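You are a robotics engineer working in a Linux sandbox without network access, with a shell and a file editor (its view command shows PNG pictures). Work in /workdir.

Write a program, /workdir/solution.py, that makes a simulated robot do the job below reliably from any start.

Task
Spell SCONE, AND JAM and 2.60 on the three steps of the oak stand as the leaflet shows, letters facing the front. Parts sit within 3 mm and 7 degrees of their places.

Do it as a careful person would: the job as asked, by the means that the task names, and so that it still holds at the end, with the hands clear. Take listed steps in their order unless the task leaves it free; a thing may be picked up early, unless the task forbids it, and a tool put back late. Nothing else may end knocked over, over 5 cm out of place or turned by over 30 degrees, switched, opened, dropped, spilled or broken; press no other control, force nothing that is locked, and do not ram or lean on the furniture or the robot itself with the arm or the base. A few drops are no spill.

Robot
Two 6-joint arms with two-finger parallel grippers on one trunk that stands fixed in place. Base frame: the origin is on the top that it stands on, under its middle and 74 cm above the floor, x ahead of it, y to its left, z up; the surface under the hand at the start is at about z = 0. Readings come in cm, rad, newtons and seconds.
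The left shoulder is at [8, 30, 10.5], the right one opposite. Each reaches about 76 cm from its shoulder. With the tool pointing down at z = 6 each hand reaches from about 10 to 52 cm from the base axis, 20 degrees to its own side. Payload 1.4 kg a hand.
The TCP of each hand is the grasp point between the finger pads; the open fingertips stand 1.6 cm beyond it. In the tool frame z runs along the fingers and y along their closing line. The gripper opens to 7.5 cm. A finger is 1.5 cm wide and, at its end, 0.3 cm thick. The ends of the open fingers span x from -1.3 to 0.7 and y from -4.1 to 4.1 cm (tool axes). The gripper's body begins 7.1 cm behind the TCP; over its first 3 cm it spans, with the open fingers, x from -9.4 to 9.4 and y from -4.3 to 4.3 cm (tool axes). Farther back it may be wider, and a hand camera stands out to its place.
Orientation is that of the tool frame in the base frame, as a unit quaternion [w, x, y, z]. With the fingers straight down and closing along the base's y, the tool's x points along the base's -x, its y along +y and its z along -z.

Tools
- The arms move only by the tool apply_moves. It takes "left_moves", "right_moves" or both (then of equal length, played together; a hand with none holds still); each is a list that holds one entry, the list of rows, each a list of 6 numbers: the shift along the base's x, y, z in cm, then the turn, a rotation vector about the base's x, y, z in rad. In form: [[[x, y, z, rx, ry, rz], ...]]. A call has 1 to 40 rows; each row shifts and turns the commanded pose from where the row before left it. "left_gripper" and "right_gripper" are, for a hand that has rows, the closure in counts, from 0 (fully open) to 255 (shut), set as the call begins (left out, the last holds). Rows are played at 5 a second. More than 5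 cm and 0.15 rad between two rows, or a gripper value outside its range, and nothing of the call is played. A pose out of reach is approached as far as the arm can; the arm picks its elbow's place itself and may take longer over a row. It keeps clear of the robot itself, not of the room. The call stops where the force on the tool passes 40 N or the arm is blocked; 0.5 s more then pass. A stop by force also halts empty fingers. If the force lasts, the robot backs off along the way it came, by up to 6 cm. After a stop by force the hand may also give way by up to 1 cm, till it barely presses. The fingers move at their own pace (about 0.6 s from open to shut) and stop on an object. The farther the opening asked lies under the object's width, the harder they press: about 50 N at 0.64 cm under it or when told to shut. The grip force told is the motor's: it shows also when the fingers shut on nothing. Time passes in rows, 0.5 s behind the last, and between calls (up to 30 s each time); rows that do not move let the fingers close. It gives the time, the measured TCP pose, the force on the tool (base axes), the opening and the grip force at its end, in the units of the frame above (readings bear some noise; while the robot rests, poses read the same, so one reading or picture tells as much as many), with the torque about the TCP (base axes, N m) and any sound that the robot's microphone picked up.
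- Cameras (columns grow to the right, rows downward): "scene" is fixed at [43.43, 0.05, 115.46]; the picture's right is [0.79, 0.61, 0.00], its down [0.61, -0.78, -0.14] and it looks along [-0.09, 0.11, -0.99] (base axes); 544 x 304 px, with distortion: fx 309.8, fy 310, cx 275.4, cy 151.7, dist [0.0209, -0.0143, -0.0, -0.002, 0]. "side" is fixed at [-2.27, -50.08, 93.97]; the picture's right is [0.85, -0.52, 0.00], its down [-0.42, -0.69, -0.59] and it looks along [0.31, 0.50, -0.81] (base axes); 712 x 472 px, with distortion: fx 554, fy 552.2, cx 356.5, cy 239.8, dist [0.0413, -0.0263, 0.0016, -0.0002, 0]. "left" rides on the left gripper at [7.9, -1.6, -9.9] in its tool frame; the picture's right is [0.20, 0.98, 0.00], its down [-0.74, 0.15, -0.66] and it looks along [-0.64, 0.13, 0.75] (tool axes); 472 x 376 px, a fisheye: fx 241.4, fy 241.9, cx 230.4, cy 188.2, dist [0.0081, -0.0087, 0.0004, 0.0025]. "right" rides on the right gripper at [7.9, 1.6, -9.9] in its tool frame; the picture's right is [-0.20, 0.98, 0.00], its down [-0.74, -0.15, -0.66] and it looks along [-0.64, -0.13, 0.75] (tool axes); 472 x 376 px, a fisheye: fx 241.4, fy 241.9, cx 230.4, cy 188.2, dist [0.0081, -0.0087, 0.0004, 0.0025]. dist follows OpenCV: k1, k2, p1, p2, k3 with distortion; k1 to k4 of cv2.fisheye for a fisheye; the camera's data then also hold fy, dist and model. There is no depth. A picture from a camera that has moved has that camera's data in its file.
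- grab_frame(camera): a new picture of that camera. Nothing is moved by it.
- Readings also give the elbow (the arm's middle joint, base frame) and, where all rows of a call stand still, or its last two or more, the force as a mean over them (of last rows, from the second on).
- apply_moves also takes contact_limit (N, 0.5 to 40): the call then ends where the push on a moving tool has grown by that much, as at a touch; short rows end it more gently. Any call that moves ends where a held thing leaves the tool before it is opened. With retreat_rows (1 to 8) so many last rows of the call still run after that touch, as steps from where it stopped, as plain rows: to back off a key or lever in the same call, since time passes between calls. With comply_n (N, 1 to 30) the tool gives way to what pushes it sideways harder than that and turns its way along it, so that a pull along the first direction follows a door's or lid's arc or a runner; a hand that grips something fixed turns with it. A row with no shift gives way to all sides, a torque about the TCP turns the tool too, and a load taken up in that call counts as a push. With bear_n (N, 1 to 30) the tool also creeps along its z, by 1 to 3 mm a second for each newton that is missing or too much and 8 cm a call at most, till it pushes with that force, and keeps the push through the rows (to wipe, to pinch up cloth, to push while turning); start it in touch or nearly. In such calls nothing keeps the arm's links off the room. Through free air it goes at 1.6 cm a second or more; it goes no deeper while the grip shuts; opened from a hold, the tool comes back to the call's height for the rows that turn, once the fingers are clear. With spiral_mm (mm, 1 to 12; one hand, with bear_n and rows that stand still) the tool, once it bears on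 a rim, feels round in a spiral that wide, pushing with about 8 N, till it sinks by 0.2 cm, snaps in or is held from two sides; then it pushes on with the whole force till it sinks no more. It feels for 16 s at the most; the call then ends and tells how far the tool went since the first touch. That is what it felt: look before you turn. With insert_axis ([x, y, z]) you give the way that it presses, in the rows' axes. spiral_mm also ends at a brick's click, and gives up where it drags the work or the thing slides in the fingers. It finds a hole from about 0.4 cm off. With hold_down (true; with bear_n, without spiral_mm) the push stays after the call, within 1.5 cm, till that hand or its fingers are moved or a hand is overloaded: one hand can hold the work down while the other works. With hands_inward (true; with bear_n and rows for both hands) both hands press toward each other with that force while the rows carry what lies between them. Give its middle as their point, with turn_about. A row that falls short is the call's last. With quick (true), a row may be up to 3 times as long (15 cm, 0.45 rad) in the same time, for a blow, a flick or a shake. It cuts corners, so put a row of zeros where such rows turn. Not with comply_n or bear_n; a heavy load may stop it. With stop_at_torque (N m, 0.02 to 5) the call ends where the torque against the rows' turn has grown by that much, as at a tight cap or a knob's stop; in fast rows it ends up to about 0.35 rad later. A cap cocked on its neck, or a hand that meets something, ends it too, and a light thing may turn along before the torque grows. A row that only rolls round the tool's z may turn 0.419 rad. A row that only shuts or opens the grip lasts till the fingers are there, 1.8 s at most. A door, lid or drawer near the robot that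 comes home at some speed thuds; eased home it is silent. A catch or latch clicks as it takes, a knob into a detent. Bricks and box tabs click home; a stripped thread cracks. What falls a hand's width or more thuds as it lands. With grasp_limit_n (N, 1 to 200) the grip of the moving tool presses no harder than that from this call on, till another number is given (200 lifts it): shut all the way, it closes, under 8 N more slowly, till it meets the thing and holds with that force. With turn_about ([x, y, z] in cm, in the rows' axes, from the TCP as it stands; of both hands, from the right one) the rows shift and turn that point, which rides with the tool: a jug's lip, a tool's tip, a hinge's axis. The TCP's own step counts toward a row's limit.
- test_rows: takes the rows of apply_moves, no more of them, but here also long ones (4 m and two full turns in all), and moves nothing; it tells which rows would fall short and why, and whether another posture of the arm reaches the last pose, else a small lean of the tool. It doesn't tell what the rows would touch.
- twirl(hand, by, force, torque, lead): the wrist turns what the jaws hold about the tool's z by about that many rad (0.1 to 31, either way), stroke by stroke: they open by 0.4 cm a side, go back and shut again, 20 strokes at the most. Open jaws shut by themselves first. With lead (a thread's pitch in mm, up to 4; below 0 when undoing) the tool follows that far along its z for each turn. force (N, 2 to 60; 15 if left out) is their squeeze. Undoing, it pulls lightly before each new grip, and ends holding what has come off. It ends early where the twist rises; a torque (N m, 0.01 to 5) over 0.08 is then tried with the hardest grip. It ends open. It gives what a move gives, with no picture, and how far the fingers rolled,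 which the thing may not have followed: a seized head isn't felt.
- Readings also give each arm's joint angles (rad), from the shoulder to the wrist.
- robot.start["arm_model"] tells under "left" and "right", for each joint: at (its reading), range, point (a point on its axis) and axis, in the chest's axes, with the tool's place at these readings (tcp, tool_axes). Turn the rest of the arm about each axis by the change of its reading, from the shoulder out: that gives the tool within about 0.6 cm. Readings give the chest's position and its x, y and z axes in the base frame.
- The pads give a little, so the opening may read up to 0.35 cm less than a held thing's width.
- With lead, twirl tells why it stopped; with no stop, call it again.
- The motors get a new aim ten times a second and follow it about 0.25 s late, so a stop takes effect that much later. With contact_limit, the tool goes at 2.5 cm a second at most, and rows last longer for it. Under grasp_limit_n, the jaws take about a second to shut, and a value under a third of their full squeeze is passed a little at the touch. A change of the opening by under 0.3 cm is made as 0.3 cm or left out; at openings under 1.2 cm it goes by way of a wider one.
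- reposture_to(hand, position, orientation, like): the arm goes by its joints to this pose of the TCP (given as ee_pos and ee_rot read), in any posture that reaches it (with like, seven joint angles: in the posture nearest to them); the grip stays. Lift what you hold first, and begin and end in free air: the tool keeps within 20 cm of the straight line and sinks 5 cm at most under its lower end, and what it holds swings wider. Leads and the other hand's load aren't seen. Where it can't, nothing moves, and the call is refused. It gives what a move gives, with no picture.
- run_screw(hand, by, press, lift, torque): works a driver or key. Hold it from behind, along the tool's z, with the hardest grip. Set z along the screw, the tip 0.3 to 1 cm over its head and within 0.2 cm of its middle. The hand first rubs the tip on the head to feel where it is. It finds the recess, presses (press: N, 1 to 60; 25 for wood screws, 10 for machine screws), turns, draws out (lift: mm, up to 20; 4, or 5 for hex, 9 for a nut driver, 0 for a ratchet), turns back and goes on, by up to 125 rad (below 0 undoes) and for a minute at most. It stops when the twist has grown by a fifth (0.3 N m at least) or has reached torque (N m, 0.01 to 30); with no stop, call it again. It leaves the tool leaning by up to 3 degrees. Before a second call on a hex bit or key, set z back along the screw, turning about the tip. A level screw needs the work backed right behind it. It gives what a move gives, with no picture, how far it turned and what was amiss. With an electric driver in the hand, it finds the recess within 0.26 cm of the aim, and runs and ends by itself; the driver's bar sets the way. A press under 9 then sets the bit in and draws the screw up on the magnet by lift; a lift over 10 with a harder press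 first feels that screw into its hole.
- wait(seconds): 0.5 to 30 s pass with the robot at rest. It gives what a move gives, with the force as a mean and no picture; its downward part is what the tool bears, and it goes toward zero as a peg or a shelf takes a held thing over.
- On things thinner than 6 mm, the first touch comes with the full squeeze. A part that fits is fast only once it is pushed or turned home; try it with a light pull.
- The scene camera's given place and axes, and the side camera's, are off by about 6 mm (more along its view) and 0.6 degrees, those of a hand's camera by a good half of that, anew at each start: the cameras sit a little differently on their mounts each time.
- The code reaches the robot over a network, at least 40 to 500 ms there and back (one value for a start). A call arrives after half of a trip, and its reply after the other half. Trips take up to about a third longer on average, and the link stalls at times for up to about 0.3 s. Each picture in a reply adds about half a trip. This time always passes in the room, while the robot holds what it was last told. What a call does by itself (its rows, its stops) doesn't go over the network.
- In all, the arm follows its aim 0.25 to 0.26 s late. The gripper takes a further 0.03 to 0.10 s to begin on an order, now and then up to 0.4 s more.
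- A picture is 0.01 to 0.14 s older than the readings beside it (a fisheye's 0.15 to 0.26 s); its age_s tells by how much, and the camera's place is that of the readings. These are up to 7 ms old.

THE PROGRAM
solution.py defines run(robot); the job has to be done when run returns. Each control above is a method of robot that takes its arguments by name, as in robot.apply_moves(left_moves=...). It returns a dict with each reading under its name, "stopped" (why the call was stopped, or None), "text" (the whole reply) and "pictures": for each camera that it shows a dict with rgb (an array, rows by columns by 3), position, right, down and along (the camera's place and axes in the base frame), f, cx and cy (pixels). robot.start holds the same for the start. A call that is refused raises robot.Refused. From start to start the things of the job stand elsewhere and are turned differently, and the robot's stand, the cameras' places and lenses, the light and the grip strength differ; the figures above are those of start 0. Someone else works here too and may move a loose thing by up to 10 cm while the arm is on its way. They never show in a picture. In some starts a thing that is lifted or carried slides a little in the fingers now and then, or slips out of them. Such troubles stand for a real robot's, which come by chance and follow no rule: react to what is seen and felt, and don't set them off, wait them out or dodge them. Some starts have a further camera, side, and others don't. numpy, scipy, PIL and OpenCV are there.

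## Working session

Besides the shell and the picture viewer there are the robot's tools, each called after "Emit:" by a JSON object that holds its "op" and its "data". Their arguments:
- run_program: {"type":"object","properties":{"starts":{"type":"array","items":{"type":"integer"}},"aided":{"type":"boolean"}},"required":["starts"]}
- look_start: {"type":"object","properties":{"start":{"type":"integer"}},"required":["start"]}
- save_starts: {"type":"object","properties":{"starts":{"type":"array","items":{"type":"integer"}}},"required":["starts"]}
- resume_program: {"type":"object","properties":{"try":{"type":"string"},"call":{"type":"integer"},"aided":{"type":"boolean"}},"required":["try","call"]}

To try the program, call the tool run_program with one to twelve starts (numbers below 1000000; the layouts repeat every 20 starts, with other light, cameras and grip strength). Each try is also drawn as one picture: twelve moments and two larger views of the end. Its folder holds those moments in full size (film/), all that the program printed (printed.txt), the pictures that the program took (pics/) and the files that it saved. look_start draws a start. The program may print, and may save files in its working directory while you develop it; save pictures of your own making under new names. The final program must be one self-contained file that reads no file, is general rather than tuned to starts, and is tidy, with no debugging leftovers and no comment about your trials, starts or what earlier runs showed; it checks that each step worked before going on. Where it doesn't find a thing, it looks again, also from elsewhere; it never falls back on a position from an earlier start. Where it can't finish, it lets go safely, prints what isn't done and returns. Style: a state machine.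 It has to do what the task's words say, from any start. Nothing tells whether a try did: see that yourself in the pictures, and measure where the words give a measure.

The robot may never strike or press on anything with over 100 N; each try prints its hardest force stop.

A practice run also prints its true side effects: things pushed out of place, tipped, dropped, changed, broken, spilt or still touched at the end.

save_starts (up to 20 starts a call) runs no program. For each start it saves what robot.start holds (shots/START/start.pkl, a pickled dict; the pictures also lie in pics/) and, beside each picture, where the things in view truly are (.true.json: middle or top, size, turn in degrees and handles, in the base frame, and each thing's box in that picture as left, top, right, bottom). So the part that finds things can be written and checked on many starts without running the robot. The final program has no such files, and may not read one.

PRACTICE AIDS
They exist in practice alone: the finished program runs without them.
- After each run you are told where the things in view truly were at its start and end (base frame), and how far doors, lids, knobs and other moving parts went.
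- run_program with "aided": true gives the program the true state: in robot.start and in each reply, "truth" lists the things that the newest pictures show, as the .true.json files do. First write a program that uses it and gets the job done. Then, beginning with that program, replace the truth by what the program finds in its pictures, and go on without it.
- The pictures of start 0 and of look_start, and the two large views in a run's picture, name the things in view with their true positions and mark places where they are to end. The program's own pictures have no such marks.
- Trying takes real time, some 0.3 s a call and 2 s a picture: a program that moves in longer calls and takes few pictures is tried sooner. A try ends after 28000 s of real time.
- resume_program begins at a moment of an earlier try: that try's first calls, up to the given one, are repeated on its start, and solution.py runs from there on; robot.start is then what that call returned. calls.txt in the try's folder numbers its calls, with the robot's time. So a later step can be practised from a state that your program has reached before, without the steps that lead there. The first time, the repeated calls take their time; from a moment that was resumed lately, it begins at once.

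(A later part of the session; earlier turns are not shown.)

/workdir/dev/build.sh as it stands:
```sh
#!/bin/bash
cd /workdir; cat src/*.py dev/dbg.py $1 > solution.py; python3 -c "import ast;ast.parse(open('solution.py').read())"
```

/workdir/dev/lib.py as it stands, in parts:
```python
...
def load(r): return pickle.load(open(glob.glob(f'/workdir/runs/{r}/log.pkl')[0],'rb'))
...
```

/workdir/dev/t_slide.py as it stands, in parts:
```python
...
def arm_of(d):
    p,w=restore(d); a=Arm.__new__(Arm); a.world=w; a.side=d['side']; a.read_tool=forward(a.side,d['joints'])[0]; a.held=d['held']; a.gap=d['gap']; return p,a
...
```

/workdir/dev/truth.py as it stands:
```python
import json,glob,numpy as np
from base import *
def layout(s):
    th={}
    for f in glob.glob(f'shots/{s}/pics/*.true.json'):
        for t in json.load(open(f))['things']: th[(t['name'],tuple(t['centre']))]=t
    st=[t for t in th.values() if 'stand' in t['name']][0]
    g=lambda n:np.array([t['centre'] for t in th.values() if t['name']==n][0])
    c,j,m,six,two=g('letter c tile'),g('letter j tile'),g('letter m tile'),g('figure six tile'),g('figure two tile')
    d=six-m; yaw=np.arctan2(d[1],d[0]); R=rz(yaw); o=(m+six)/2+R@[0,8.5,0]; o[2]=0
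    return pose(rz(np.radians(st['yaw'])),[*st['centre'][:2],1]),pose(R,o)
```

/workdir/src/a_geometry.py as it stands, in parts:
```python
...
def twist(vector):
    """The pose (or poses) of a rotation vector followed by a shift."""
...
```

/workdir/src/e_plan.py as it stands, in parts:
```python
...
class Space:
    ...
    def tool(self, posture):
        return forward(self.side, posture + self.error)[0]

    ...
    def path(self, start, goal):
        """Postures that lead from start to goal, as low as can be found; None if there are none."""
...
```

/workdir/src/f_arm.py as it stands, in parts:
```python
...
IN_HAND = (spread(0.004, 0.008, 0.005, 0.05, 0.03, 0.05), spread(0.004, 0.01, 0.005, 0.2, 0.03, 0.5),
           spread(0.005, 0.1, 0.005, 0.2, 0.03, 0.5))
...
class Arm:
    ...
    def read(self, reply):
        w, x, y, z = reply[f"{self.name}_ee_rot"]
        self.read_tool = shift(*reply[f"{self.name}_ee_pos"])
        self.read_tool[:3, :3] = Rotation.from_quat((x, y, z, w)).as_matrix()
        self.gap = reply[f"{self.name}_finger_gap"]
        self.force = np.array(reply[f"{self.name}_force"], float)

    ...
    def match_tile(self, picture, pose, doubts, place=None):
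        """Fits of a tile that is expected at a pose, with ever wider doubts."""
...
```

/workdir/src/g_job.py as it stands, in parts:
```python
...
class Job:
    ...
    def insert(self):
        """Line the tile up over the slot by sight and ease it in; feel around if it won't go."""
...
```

```bash
cd /workdir; cat src/c_vision.py; cat dev/t_slide.py; cat /tmp/mk.py; cat dev/dbg.py dev/x_drop3.py dev/lib.py
```

```text
# --------------------------------------------------------------------------------------- vision

EDGE_NOISE = 0.6    # px
NUDGES = 1e-4 * np.vstack([np.zeros(6), np.eye(6)])


def spread(*deviations):
    return np.diag(np.square(deviations))


class Fit(namedtuple("Fit", "twist information support count")):
    """The twist that lays a wire on a picture's edges, and how many samples then lie on one."""

    @property
    def share(self):
        return self.support / (self.count + 10)

    def beats(self, other):
        return self.share > 0.3 and self.support > 1.15 * other.support + 1


class Picture:
    def __init__(self, data):
        self.lens = data
        self.fisheye = data.get("model") == "fisheye"
        self.focal = np.array([data["f"], data.get("fy", data["f"])])
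        self.centre = np.array([data["cx"], data["cy"]])
        self.dist = np.r_[data.get("dist", []), np.zeros(5)]
        self.pose = shift(*data["position"])
        axes = np.stack([data["right"], data["down"], data["along"]], 1)
        self.pose[:3, :3] = Rotation.from_matrix(axes).as_matrix()
        self.placed = False     # whether its pose has been checked against what it shows
        self.image = cv2.GaussianBlur(np.asarray(data["rgb"], np.float32), (0, 0), 0.6)

    @property
    def eye(self):
        return self.pose[:3, 3]

    def pixels(self, points):
        x, y, z = np.moveaxis(apply(inverse(self.pose), points), -1, 0)
        k = self.dist
        if self.fisheye:
            r = np.hypot(x, y) + 1e-12
            angle = np.arctan2(r, z)
            scale = angle / r * np.polyval([k[3], k[2], k[1], k[0], 1], np.minimum(angle, 1.5) ** 2)
            u, v = x * scale, y * scale
        else:
            x, y = x / np.maximum(z, 1e-3), y / np.maximum(z, 1e-3)
            r2 = np.minimum(x * x + y * y, 2.0)
            scale = np.polyval([k[4], k[1], k[0], 1], r2)
            u = x * scale + 2 * k[2] * x * y + k[3] * (r2 + 2 * x * x)
            v = y * scale + 2 * k[3] * x * y + k[2] * (r2 + 2 * y * y)
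        return np.stack([u, v], -1) * self.focal + self.centre

    def rays(self):
        """The direction of each of a fisheye's pixels, row by row."""
        flat = (np.indices(self.image.shape[:2])[::-1].reshape(2, -1).T - self.centre) / self.focal
        angles = np.linspace(0, 1.5, 200)
        angle = np.interp(np.hypot(*flat.T), angles * np.polyval([*self.dist[3::-1], 1], angles ** 2),
                          angles)
        return np.c_[np.sin(angle)[:, None] * unit(flat), np.cos(angle)] @ self.pose[:3, :3].T

    def shows(self, pixels):
        size = np.array(self.image.shape[1::-1])
        inside = ((pixels > 3) & (pixels < size - 4)).all(-1)
        if self.fisheye:
            inside &= np.linalg.norm((pixels - self.centre) / self.focal, axis=-1) < 1.0
        return inside

    def sample(self, pixels, layer=None):
        """The image (or a layer of its size) at a table of pixels."""
        pixels = np.clip(pixels, -1e4, 1e4).astype(np.float32)
        return cv2.remap(self.image if layer is None else layer, pixels[..., 0], pixels[..., 1],
                         cv2.INTER_CUBIC, borderMode=cv2.BORDER_REPLICATE)

    def visible(self, wire, solids):
        wire = wire[self.shows(self.pixels(wire[:, 0]))]
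        return wire[in_sight(wire[:, 0], self.eye, solids)]

    def find_edges(self, wire, reach):
        """For each sample: its pixel, its normal, the way to the best edge and that edge's weight."""
        at = self.pixels(wire[:, 0])
        along = unit(self.pixels(wire[:, 0] + 0.02 * wire[:, 1]) - at)
        normal = along[:, ::-1] * (-1, 1)
        dark = np.sign(((self.pixels(wire[:, 0] + 0.02 * wire[:, 2]) - at) * normal).sum(1))
        dark = (dark * wire[:, 2].any(1))[:, None]
        ways = np.arange(-reach - 1, reach + 1.01, 0.5)
        across = at[:, None] + ways[:, None] * normal[:, None]
        profile = sum(self.sample(across + s * along[:, None]) for s in (-1.5, 0, 1.5)) / 3
        change = profile[:, 2:] - profile[:, :-2]
        slope = np.where(dark, -dark * change.sum(2) / 3 ** 0.5, np.linalg.norm(change, axis=2))
        before, here, after = slope[:, :-2], slope[:, 1:-1], slope[:, 2:]
        ways = ways[2:-2]
        contrast = here / (profile[:, 2:-2].mean(2) + 40) * ((here >= before) & (here > after))
        merit = np.minimum(contrast, 0.25) * np.exp(-(ways / reach) ** 2)
        best = np.arange(len(at)), merit.argmax(1)
        bend = np.minimum(before[best] - 2 * here[best] + after[best], -1e-6)
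        way = ways[best[1]] + np.clip(0.25 * (before[best] - after[best]) / bend, -0.5, 0.5)
        return at, normal, way, np.clip((contrast[best] - 0.04) / 0.12, 0, 1) * self.shows(at)

    def fit(self, wire, frame, covariance, reaches, start):
        """Move a wire onto the edges by a twist in `frame` that has the given prior covariance."""
        local, x, prior = moved(wire, inverse(frame)), np.array(start, float), inverse(covariance)
        for reach in reaches:
            _, normal, way, weight = self.find_edges(moved(local, frame @ twist(x)), reach)
            across = (self.pixels(apply(frame @ twist(x + NUDGES), local[:, 0])) * normal).sum(2)
            jacobian, step = (across[1:] - across[0]).T / NUDGES.max(), np.zeros(6)
            for _ in range(4):
                trust = weight / (1 + ((way - jacobian @ step) / (0.3 * reach)) ** 2) ** 1.5
                pull = jacobian.T * trust / EDGE_NOISE ** 2
                step = np.linalg.solve(pull @ jacobian + prior, pull @ way - prior @ x)
            x += step
        support = weight @ np.exp(-0.5 * ((way - jacobian @ step) / 0.7) ** 2)
        return Fit(x, pull @ jacobian, support - 0.25 * x @ prior @ x, len(wire))

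    def match(self, wire, frame, covariance, tries=1, reach=6):
        """The best fit of the wire from several first guesses."""
        if len(wire) < 8:
            return Fit(np.zeros(6), np.zeros((6, 6)), 0.0, len(wire))
        sparse = wire[::1 + len(wire) // 450]
        narrowing = np.round(np.geomspace(reach, 2, 5) * 2) / 2
        guesses = RANDOM.multivariate_normal(np.zeros(6), covariance, tries)
        guesses[0] = 0
        best = max((self.fit(sparse, frame, covariance, narrowing, guess) for guess in guesses),
                   key=lambda fit: fit.support)
        return self.fit(wire, frame, covariance, (2, 1.5, 1.5), best.twist)

    def colour_layer(self, name):
        """From -1 to 1: how much each pixel looks like the oak stand or like the green board."""
        red, green, blue = np.moveaxis(cv2.GaussianBlur(self.image, (0, 0), 0.8) + 4, -1, 0)
        table = self.pixels(list(itertools.product(range(0, 70, 3), range(-54, 55, 3), [0])))
        bright = green / np.percentile(self.sample(table[None], green)[0, self.shows(table)], 80)
        dark = np.clip((0.8 - bright) / 0.08, -1, 1)
        redness = (red - green) / (red + green)
        if name == "stand":
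            return np.minimum(np.clip((redness - 0.035) / 0.03, -1, 1), dark)
        wooden = np.minimum(-dark, np.clip((0.87 - blue / green) / 0.05, -1, 1))
        return np.clip(-redness / 0.025, 0, 1) * (dark > 0) - np.maximum(wooden, 0)


def colour_probes(name):
    """Points that have a thing's colour and points that don't, in its own frame."""
    half = np.array([STAND_HALF, STAND_BACK]) if name == "stand" else MAT[:2]
    grid = np.array(list(itertools.product(np.linspace(-1, 1, 13), np.linspace(-1, 1, 7))))
    inner, outer = grid * (half - 1.2), grid[np.abs(grid).max(1) == 1] * (half + 2.0)
    off = np.c_[outer, np.zeros(len(outer))]
    if name == "stand":
        on = np.c_[inner, [max(z for front, z in STEPS if front < y) for y in inner[:, 1]]]
        on = np.vstack([on] + [[(x, y, z) for x in np.linspace(-13, 13, 7)] for y, z in
                               [(STEPS[3][0], 13), (STAND_BACK, 4), (STAND_BACK, 11),
                                (STAND_BACK, 18)]])
    else:
        on = [(s * x, y, MAT[2]) for s in (-1, 1) for x in (17.5, 22, 27, 32, 37, 40.7)
              for y in (-13, -8.5, -4.2, 0, 4.2, 8.5, 13) if abs(x - 29) > 9 or y % 8.5]
        off = np.vstack([off, [(x + d, y, RACK_TOP) for x, y in RACKS
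                               for d in (-8.7, -3.1, 3.1, 8.7)]])
    return np.vstack([on, off]), np.r_[np.full(len(on), 1 / len(on)),
                                       np.full(len(off), -0.7 / len(off))]


def colour_guesses(picture, name, count):
    """The poses on the table that best match a thing's colours."""
    points, weights = colour_probes(name)
    places = np.array(list(itertools.product(np.arange(15, 56, 1.2), np.arange(-27, 28, 1.2),
                                             [FOOT_HEIGHT[name]])))
    yaws = np.arange(-180, 180, 7.5) if name == "stand" else np.arange(-126, -53, 2.5)
    layer, guesses = picture.colour_layer(name), []
    for yaw in yaws * DEGREE:
        middle = planar(35, 0, yaw, FOOT_HEIGHT[name])
        seen = in_sight(apply(middle, points), picture.eye, [Boxes(SOLIDS[name], middle)])
        pixels = picture.pixels(places[:, None] + apply(turn("z", yaw), points[seen]))
        scores = (picture.sample(pixels, layer) * picture.shows(pixels)) @ weights[seen]
        x, y, z = places[scores.argmax()]
        guesses.append((scores.max(), planar(x, y, yaw, z)))
    return [pose for _, pose in sorted(guesses, key=lambda guess: -guess[0])[:count]]


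def locate(picture, name, in_the_way):
    """The pose of the stand or the board, wherever it is, and the share of its edges found."""
    tilt, reach = (0.025, 9) if picture.fisheye else (0.006, 4)
    doubt = spread(tilt, tilt, 0.05, 1.2, 1.2, 50 * tilt)

    def refine(poses, tries):
        found = []
        for pose in poses:
            wire = picture.visible(moved(WIRES[name], pose), [Boxes(SOLIDS[name], pose), *in_the_way])
            fit = picture.match(wire, pose, doubt, tries, reach)
            pose = pose @ twist(fit.twist)
            found.append((planar(*pose[:2, 3], heading(pose), FOOT_HEIGHT[name]),
                          fit.support / (fit.count + 60)))
        return sorted(found, key=lambda result: -result[1])

    guesses = colour_guesses(picture, name, 10 if name == "stand" else 4)
    guesses += [pose @ turn("z", np.pi) for pose in guesses[:3] if name == "stand"]
    best = refine([pose for pose, _ in refine(guesses, 4)[:3]], 8)[0]
    rivals = refine([best[0] @ shift(*sign * way) for way in REPEATS[name] for sign in (-1, 1)], 4)
    return max(best, *refine([best[0], rivals[0][0]], 4), key=lambda result: result[1])


def find_furniture(picture, in_the_way):
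    """The poses of the board and the stand in a picture; None for one that isn't made out."""
    stand, stand_share = locate(picture, "stand", in_the_way)
    board, board_share = locate(picture, "board", [Boxes(STAND_BOXES, stand), *in_the_way])
    note("coarse", stand_share, board_share)  # dbg
    return board if board_share > 0.4 else None, stand if stand_share > 0.48 else None
import sys; sys.path.insert(0,'dev')
from lib import *
import lib; lib.QUIET=True
D=pickle.load(open('dev/held.pkl','rb')); D=[d for k,d in enumerate(D) if k%3==0 or d['tilt']>0 or d['tilt']<-35]
CASES={'none':np.zeros(6),'z.5':[0,0,0,0,0,.5],'z1':[0,0,0,0,0,1],'x.5':[0,0,0,.5,0,0],'r.1':[0,.1,0,0,0,0],'r-.2z.4':[0,-.2,0,0,0,.4]}
def arm_of(d):
    p,w=restore(d); a=Arm.__new__(Arm); a.world=w; a.side=d['side']; a.read_tool=forward(a.side,d['joints'])[0]; a.held=d['held']; a.gap=d['gap']; return p,a
if __name__=='__main__':
  for name in list(CASES)[int(sys.argv[1])::2]:
    R=[]; t=time.time()
    for d in D:
        p,a=arm_of(d); a.held=d['held']@TILE_HEAD@twist(CASES[name])@inverse(TILE_HEAD)
        s=a.notice_slide(p); e=untwist(inverse(d['held'])@a.held); R.append([s,abs(e[3]),abs(e[5]),abs(e[1])])
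    R=np.array(R); print(f"{name:8s} n={len(R)} flagged {R[:,0].mean():.2f} foot x>.25: {(R[:,1]>.25).mean():.2f} x>.5: {(R[:,1]>.5).mean():.2f} z>.3: {(R[:,2]>.3).mean():.2f} rot>.06: {(R[:,3]>.06).mean():.2f}  {(time.time()-t)/len(R):.2f}s",flush=True)
import sys,os; sys.path.insert(0,'dev')
from lib import *
from truth import layout
out=[]
for r in sorted(glob.glob('runs/01[1234]_start*')+glob.glob('runs/020*')):
    s=int(r.split('start')[1])%20; S,B=layout(s)
    L=load(r[5:]) if os.path.exists(r+'/log.pkl') else (one(r[5:],i) for i in range(len(os.listdir(r+'/log'))))
    prev=False
    for i,d in enumerate(L):
        ok=d.get('held') is not None and d['tag'] in('board','stand') and d.get('truth') and .7<d['gap']<.9
        first=ok and not prev; prev=ok
        if not first: continue
        p,w=restore(d); F=B
        if d['tag']=='stand':
            st=[t for t in d['truth'] if 'stand' in t['name']]; F=planar(*st[0]['centre'][:2],np.radians(st[0]['yaw']),1) if st else S
        X=w.frame(d['tag'])@inverse(F); est=d['tool']@d['held']@TILE_MIDDLE; ts=[t for t in d['truth'] if 'tile' in t['name']]
        if not ts: continue
        t=min(ts,key=lambda t:np.linalg.norm(apply(X,t['centre'])-est[:3,3])); e=apply(inverse(est)@X,t['centre'])
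        d['truth']=None; d.update(r=r[5:],i=i,e=e,dt=t['tilt']-np.degrees(np.arccos(est[2,2])),tilt=np.degrees(np.arctan2(d['held'][0,2],-d['held'][2,2]))); out.append(d)
    del L
pickle.dump(out,open('dev/held.pkl','wb')); E=np.array([d['e'] for d in out]); print(len(E),np.median(E,0),np.percentile(np.abs(E),[68,90,97],axis=0))
print([(d['r'][4:],d['i'],d['e'].round(2).tolist(),round(d['dt'])) for d in out if np.abs(d['e']).max()>.35 or abs(d['dt'])>4])
print(np.unique(np.round(np.array([d['tilt'] for d in out])/10)*10,return_counts=True))


# ---- development only
import pickle, time, traceback
np.set_printoptions(precision=3, suppress=True, linewidth=220)
LOG = []; QUIET = False; NOTES = None
def note(*a):
    if QUIET: return
    print(*a, file=NOTES)
    if NOTES and str(a[0]).startswith(("SETBACK", "DOUBT")): print(*a)
def keep(tag, picture, arm=None, **more):
    d = dict(tag=tag, pic=picture.lens, pose=picture.pose.copy(), truth=getattr(picture, 'truth', None), **more)
    if arm is not None:
        w = arm.world
        d.update(state=w.state.copy(), cov=w.covariance.copy(), side=arm.side, joints=arm.joints, tool=arm.tool, mount=arm.mount, gap=arm.gap,
                 held=None if arm.held is None else arm.held.copy(), tiles={tuple(k if isinstance(k, Slot) else untwist(k.pose)): tuple(v) for k, v in w.tiles.items()})
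    LOG.append(d); note(f"  [pic {len(LOG)-1} {tag}]")
def guarded(body, robot):
    global NOTES
    t = time.time(); NOTES = open('notes.txt', 'w')
    try: body(robot)
    except Exception: traceback.print_exc(file=__import__('sys').stdout)
    finally:
        NOTES.close(); pickle.dump(LOG, open('log.pkl', 'wb')); print('real', round(time.time() - t))


class DropJob(Job):
    dropped = ()

    def carry(self):
        arm = self.arm
        if self.goal not in self.dropped:
            self.dropped += (self.goal,)
            self.plan_docking()
            space = arm.space(); steps = space.path(arm.joints, arm.eased(space.standoff(self.hand_at(FREE), self.world.seat(*self.transfer.target))))
            rows = arm.rows_through(space.paced(steps)); k = RNG.integers(1, len(rows) - 1)
            if not arm.play(rows[:k]): arm.play(rows[k:k + 2], gap=1.6)
            note("LOST (test)", self.glyph, arm.tool[:3, 3])
            raise Setback("test drop")
        return super().carry()


def run(robot):
    global RNG, MOST_SETBACKS
    RNG = np.random.default_rng(int(abs(robot.start["left_ee_pos"][0]) * 1000 + robot.start["pictures"]["left"]["f"] * 100))
    slots = list(GOALS)
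    for k in RNG.permutation(len(slots))[3:]: del GOALS[slots[k]]
    MOST_SETBACKS = 10
    print(list(GOALS.values()))
    guarded(lambda r: DropJob(r).run(), robot)
import sys,pickle,glob,time; sys.path.insert(0,'/workdir/dev')
exec(''.join(open(f).read() for f in sorted(glob.glob('/workdir/src/*.py'))+['/workdir/dev/dbg.py']))
from sheet import sheet
def load(r): return pickle.load(open(glob.glob(f'/workdir/runs/{r}/log.pkl')[0],'rb'))
def restore(d):
    p=Picture(d['pic']); p.pose=d['pose']; w=World(); w.found={"board","stand"}
    if 'state' in d:
        w.state=d['state'].copy(); w.covariance=d['cov'].copy(); w.tiles={(Slot(*k) if len(k)==4 else Spot(twist(k))):Tile(*v) for k,v in d['tiles'].items()}
    return p,w
def hand(d):
    o=[Boxes(hand_boxes(d['gap']),d['tool'],.12)]
    if d.get('held') is not None: o.append(Boxes(TILE_BOX,d['tool']@d['held'],.15))
    return o
def overlay(p,wires,sc=3,crop=None,gamma=.7):
    im=(255*(np.asarray(p.lens['rgb'])/255.)**gamma).astype(np.uint8); im=cv2.resize(im,None,fx=sc,fy=sc,interpolation=cv2.INTER_CUBIC)
    for w,c in zip(wires,[(255,0,0),(0,255,255),(0,255,0),(255,0,255)]):
        for u,v in p.pixels(w[:,0]): cv2.circle(im,(int((u+.5)*sc*4-2),int((v+.5)*sc*4-2)),3,c,-1,cv2.LINE_AA,2)
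    return im if crop is None else im[crop[1]*sc:crop[3]*sc,crop[0]*sc:crop[2]*sc]
def one(r,i): return pickle.load(open(f'/workdir/runs/{r}/log/{i}.pkl','rb'))
def view_of(d):
    p,w=restore(d); return View(p,w,hand(d)+[Boxes(arm_boxes(-d['side'],d['other'])+arm_boxes(d['side'],d['joints'])[:10])] if 'other' in d else hand(d))
```

```bash
cd /workdir; export OMP_NUM_THREADS=1 OPENBLAS_NUM_THREADS=1; python3 - <<'E'
s=open('/tmp/mk.py').read()
s=s.replace("""        first=ok and not prev; prev=ok
        if not first: continue
""","""        prev=prev+1 if ok else 0
        if prev not in(2,3) : continue
        if (d['tool']@d['held'])[2,3]<3: continue
""").replace("prev=False","prev=0")
open('/tmp/mk.py','w').write(s)
E
python3 /tmp/mk.py; df -h /workdir | tail -1; du -sh runs
```

```text
297 [ 0.002  0.002 -0.015] [[0.064 0.045 0.05 ]
 [0.113 0.078 0.09 ]
 [0.147 0.107 0.166]]
[('start26', 75, [-1.59, 0.1, -1.96], -3), ('start28', 56, [0.38, 0.01, 0.38], 0), ('start28', 61, [0.21, 0.0, 0.4], 0), ('start31', 11, [0.05, 0.08, -0.95], 0)]
(array([-50., -40., -30., -20., -10.,  -0.,  10.,  20.,  40.,  50.]), array([  5,  13,  45,  94, 104,  28,   4,   1,   1,   2]))
/dev/vda        252G  5.7G   76G   7% /
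3.7G	runs
```

```bash
cd /workdir; export OMP_NUM_THREADS=1 OPENBLAS_NUM_THREADS=1; sed -i "s/^D=pickle.*/D=pickle.load(open('dev\/held.pkl','rb')); D=[d for k,d in enumerate(D) if (k%3==0 or d['tilt']>5 or d['tilt']<-35) and np.abs(d['e']).max()<.2]/" dev/t_slide.py; (python3 dev/t_slide.py 0 & python3 dev/t_slide.py 1; wait)
```

```text
none     n=110 flagged 0.00 foot x>.25: 0.00 x>.5: 0.00 z>.3: 0.00 rot>.06: 0.00  0.14s
z.5      n=110 flagged 0.96 foot x>.25: 0.01 x>.5: 0.00 z>.3: 0.07 rot>.06: 0.00  0.14s
z1       n=110 flagged 0.97 foot x>.25: 0.03 x>.5: 0.01 z>.3: 0.08 rot>.06: 0.00  0.13s
x.5      n=110 flagged 0.91 foot x>.25: 0.20 x>.5: 0.04 z>.3: 0.07 rot>.06: 0.02  0.14s
r.1      n=110 flagged 0.78 foot x>.25: 0.36 x>.5: 0.08 z>.3: 0.10 rot>.06: 0.39  0.13s
r-.2z.4  n=110 flagged 0.74 foot x>.25: 0.46 x>.5: 0.41 z>.3: 0.39 rot>.06: 0.46  0.14s
```

```bash
cd /workdir; ls runs/012_start28; f=runs/012_start28/notes.txt; [ -f $f ] || f=runs/012_start28/printed.txt; n=$(grep -n "pic 53 " $f | cut -d: -f1); sed -n "$((n-8)),$((n+60))p" $f | cut -c1-170
```

```text
calls.txt
film
film.png
log.pkl
notes.txt
pics
printed.txt
solution.py
  [pic 52 stand]
   tile n=93 near=61 far=74 [-0.004  0.003 -0.003  0.006 -0.069  0.012] [-0.015  0.058 -0.008 -0.401 -0.136 -0.333] SHIFTED
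STATE choose
===== J cost 0.03 side 1 grip [41] ('board', -22.8, 0.0, np.float64(1.0)) False -> ('stand', 3.8, -0.5, 5.0) False
STATE take
   path 1
  > 38 rows t=352.9 gap=2.28 F=[-0.4 -0.9 -0.6] {'left_gripper': 176}  [36.171 22.711 10.76 ]
   board n=289 share=0.74 blur=5.0 [ 0.003  0.007  0.001 -0.118  0.114 -0.013]
  [pic 53 board]
   tile n=98 near=61 far=64 [-0.001 -0.001  0.018  0.005  0.046 -0.019] [-0.002 -0.017  0.028  0.079  0.061  0.057] 
  > 10 rows t=355.9 gap=2.28 F=[-0.9 -0.1  0.8]   [36.56  22.713  6.115]
   off [ 0.01   0.003 -0.001 -0.137 -0.134 -0.109]
  > 3 rows t=357.3 gap=0.79 F=[-1.2  0.   0.1] {'left_gripper': 255}  [36.43  22.683  6.024]
   board n=203 share=0.75 blur=4.0 [ 0.001  0.005 -0.005 -0.011 -0.106 -0.067]
  [pic 54 board]
   held [ 0.     0.    -0.     0.112 -0.    -0.085]
  > 9 rows t=359.9 gap=0.79 F=[-0.3  0.1 -1.6]   [36.619 22.747 10.239]
STATE carry
   lean 0.0
   path 51
  > 24 rows t=367.1 gap=0.79 F=[1.6 0.  0.3]   [37.37  16.173 15.359]
  > 24 rows t=372.5 gap=0.79 F=[-0.8  0.9 -0.3]   [37.807  8.831 15.467]
   stand n=278 share=0.71 blur=5.8 [-0.007 -0.003 -0.006  0.    -0.182  0.077]
  [pic 55 stand]
   tile n=86 near=59 far=70 [ 0.001 -0.007  0.004 -0.036  0.069 -0.01 ] [ 0.004 -0.011  0.    -0.295  0.006 -0.425] SHIFTED
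STATE insert
  > 7 rows t=375.0 gap=0.79 F=[-0.3  0.3  0.3]   [37.79   7.567 13.205]
   stand n=216 share=0.69 blur=3.9 [-0.003 -0.    -0.    -0.022 -0.073  0.055]
  [pic 56 stand]
   tile n=84 near=61 far=62 [ 0.001 -0.002  0.    -0.006 -0.    -0.009] [ 0.001 -0.009  0.    -0.093 -0.019 -0.11 ] 
   MISS [0.018 0.073 0.315] (0, 0)
  > 9 rows t=377.7 gap=0.79 F=[ 1.4 -0.7  0.1]   [37.895  7.539 12.287]
   DOWN [-0.006 -0.008 -0.601] [ 1.4 -0.7  0.1]
STATE release
  > 4 rows t=379.1 gap=0.79 F=[ 0.8  0.  -0.2]   [37.953  7.491 11.865]
   SEAT [-0.08  -0.054 -1.022] [ 0.8  0.  -0.2]
  > 13 rows t=382.6 gap=1.39 F=[-1.4  1.  -0.5] {'left_gripper': 207}  [37.822  7.547 16.25 ]
   stand n=276 share=0.75 blur=3.9 [ 0.    -0.     0.001  0.049  0.077 -0.047]
  [pic 57 stand]
   tile n=94 near=68 far=74 [ 0.    -0.     0.01  -0.017 -0.015 -0.01 ] [-0.003  0.03   0.001 -0.28  -0.077 -0.322] 
STATE choose
===== A cost 0.03 side 1 grip [41] ('board', -29.0, 8.5, np.float64(1.0)) False -> ('stand', 7.6, -0.5, 5.0) False
STATE take
   path 0
  > 31 rows t=390.1 gap=2.29 F=[-0.9 -0.4 -0.4] {'left_gripper': 176}  [44.783 28.844 10.582]
   board n=327 share=0.78 blur=4.8 [ 0.006  0.005  0.002 -0.126  0.117  0.024]
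  [pic 58 board]
   tile n=98 near=62 far=63 [ 0.001 -0.001 -0.007  0.017 -0.009 -0.002] [ 0.003 -0.019 -0.008  0.162  0.007  0.162] 
  > 9 rows t=392.8 gap=2.29 F=[-0.2 -0.1 -0.1]   [45.014 28.966  6.088]
   off [ 0.001  0.003 -0.002 -0.172 -0.087 -0.076]
  > 3 rows t=394.4 gap=0.78 F=[-1.   0.2  1.1] {'left_gripper': 255}  [44.995 28.976  6.128]
   board n=258 share=0.80 blur=3.2 [ 0.001  0.003 -0.001 -0.056 -0.02  -0.01 ]
  [pic 59 board]
   held [-0.    -0.    -0.     0.119 -0.    -0.196]
  > 9 rows t=397.1 gap=0.78 F=[-1.6 -0.4 -0.1]   [45.176 28.946 10.289]
STATE carry
   lean 0.0
   path 1
  > 21 rows t=402.4 gap=0.77 F=[ 2.  -1.2  0.4]   [38.977 18.762 14.239]
  > 20 rows t=407.0 gap=0.78 F=[1.2 0.  0.3]   [36.997 12.517 15.563]
   stand n=308 share=0.70 blur=5.5 [-0.006 -0.003 -0.005  0.072 -0.214  0.031]
  [pic 60 stand]
   tile n=86 near=60 far=69 [ 0.005 -0.     0.001 -0.033  0.054 -0.017] [ 0.006 -0.003 -0.001 -0.274  0.004 -0.406] SHIFTED
STATE insert
  > 7 rows t=409.4 gap=0.78 F=[0.3 0.  0.7]   [37.124 11.307 13.388]
   stand n=252 share=0.71 blur=3.6 [-0.002  0.001  0.001  0.01  -0.045  0.014]
  [pic 61 stand]
   tile n=85 near=63 far=64 [ 0.001  0.     0.001 -0.005 -0.008 -0.01 ] [ 0.002 -0.005  0.    -0.084 -0.025 -0.104] 
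   MISS [0.031 0.034 0.395] (0, 0)
```

```bash
cd /workdir; export OMP_NUM_THREADS=1 OPENBLAS_NUM_THREADS=1; cat > /tmp/fa.py <<'E'
import sys; sys.path.insert(0,'dev')
from t_slide import *
D=pickle.load(open('dev/held.pkl','rb'))
R=[]
for k,d in enumerate(D):
    p,a=arm_of(d); f=a.match_tile(p,a.tool@a.held,IN_HAND)
    R.append([x.support for x in f]+[f[0].count])
    if f[1].support>1.08*f[0].support+1 or f[2].support>1.1*f[0].support+1: print(k,d['r'],d['i'],round(d['tilt']),d['e'].round(2),np.round(R[-1]),f[1].twist[[1,3,5]],f[2].twist[[1,3,5]])
R=np.array(R); print(np.percentile(R[:,0]/(R[:,3]+10),[1,5,25,50,75]))
E
python3 /tmp/fa.py
```

```text
105 012_start26 34 -15 [ 0.   -0.01  0.01] [51. 56. 58. 86.] [-0.002 -0.229  0.297] [-0.012 -0.338  0.401]
106 012_start26 35 -15 [ 0.01 -0.05  0.02] [36. 39. 43. 61.] [ 0.004 -0.224  0.112] [ 0.054 -0.218  0.162]
114 012_start26 60 -5 [-0.02  0.08 -0.03] [42. 46. 49. 82.] [-0.014 -0.104  0.072] [-0.026 -0.25   0.271]
116 012_start26 66 -15 [ 0.05 -0.04 -0.04] [51. 53. 61. 86.] [-0.004 -0.148  0.209] [ 0.049 -0.198  0.121]
118 012_start26 71 -20 [-0.11 -0.09  0.02] [38. 41. 45. 63.] [-0.001 -0.245  0.174] [ 0.039 -0.237  0.081]
179 012_start28 81 -25 [ 0.02 -0.03 -0.01] [58. 64. 67. 84.] [ 0.015 -0.22   0.106] [ 0.053  0.115 -0.124]
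238 012_start31 11 -35 [ 0.05  0.08 -0.95] [39. 62. 62. 86.] [ 0.004  0.079 -0.854] [ 0.015  0.169 -0.799]
257 013_start52 30 -15 [ 0.06  0.05 -0.02] [43. 46. 49. 69.] [-0.005 -0.128  0.232] [ 0.042 -0.111  0.108]
259 013_start52 56 -5 [-0.02 -0.02  0.03] [51. 55. 58. 82.] [-0.008 -0.186  0.276] [ 0.077 -0.488  0.371]
263 013_start52 73 -15 [0.01 0.16 0.02] [58. 69. 69. 89.] [ 0.003 -0.269  0.117] [ 0.003 -0.267  0.115]
265 013_start52 80 -10 [ 0.13 -0.01 -0.01] [38. 43. 48. 85.] [-0.011  0.277  0.148] [-0.103  0.046  0.304]
274 014_start61 490 -20 [-0.01  0.05  0.01] [52. 56. 59. 86.] [-0.008 -0.156  0.269] [ 0.054 -0.138  0.117]
285 020_start32 23 50 [-0.12 -0.07 -0.27] [40. 46. 46. 67.] [-0.003 -0.118 -0.229] [-0.012 -0.102 -0.257]
287 020_start32 33 -15 [-0.12  0.02 -0.03] [42. 52. 52. 84.] [ 0.002 -0.298  0.1  ] [ 0.041 -0.14   0.063]
289 020_start64 23 50 [ 0.08  0.13 -0.24] [47. 55. 55. 62.] [-0.005  0.046 -0.312] [-0.013  0.058 -0.333]
[0.443 0.501 0.568 0.629 0.669]
```

```bash
cd /workdir; dev/build.sh; python3 dev/undef.py solution.py; rm -rf runs/00[2-9]* runs/010*
```

```text
undefined set()
unused ['truth']
attrs? {'_replace', 'information'}
```

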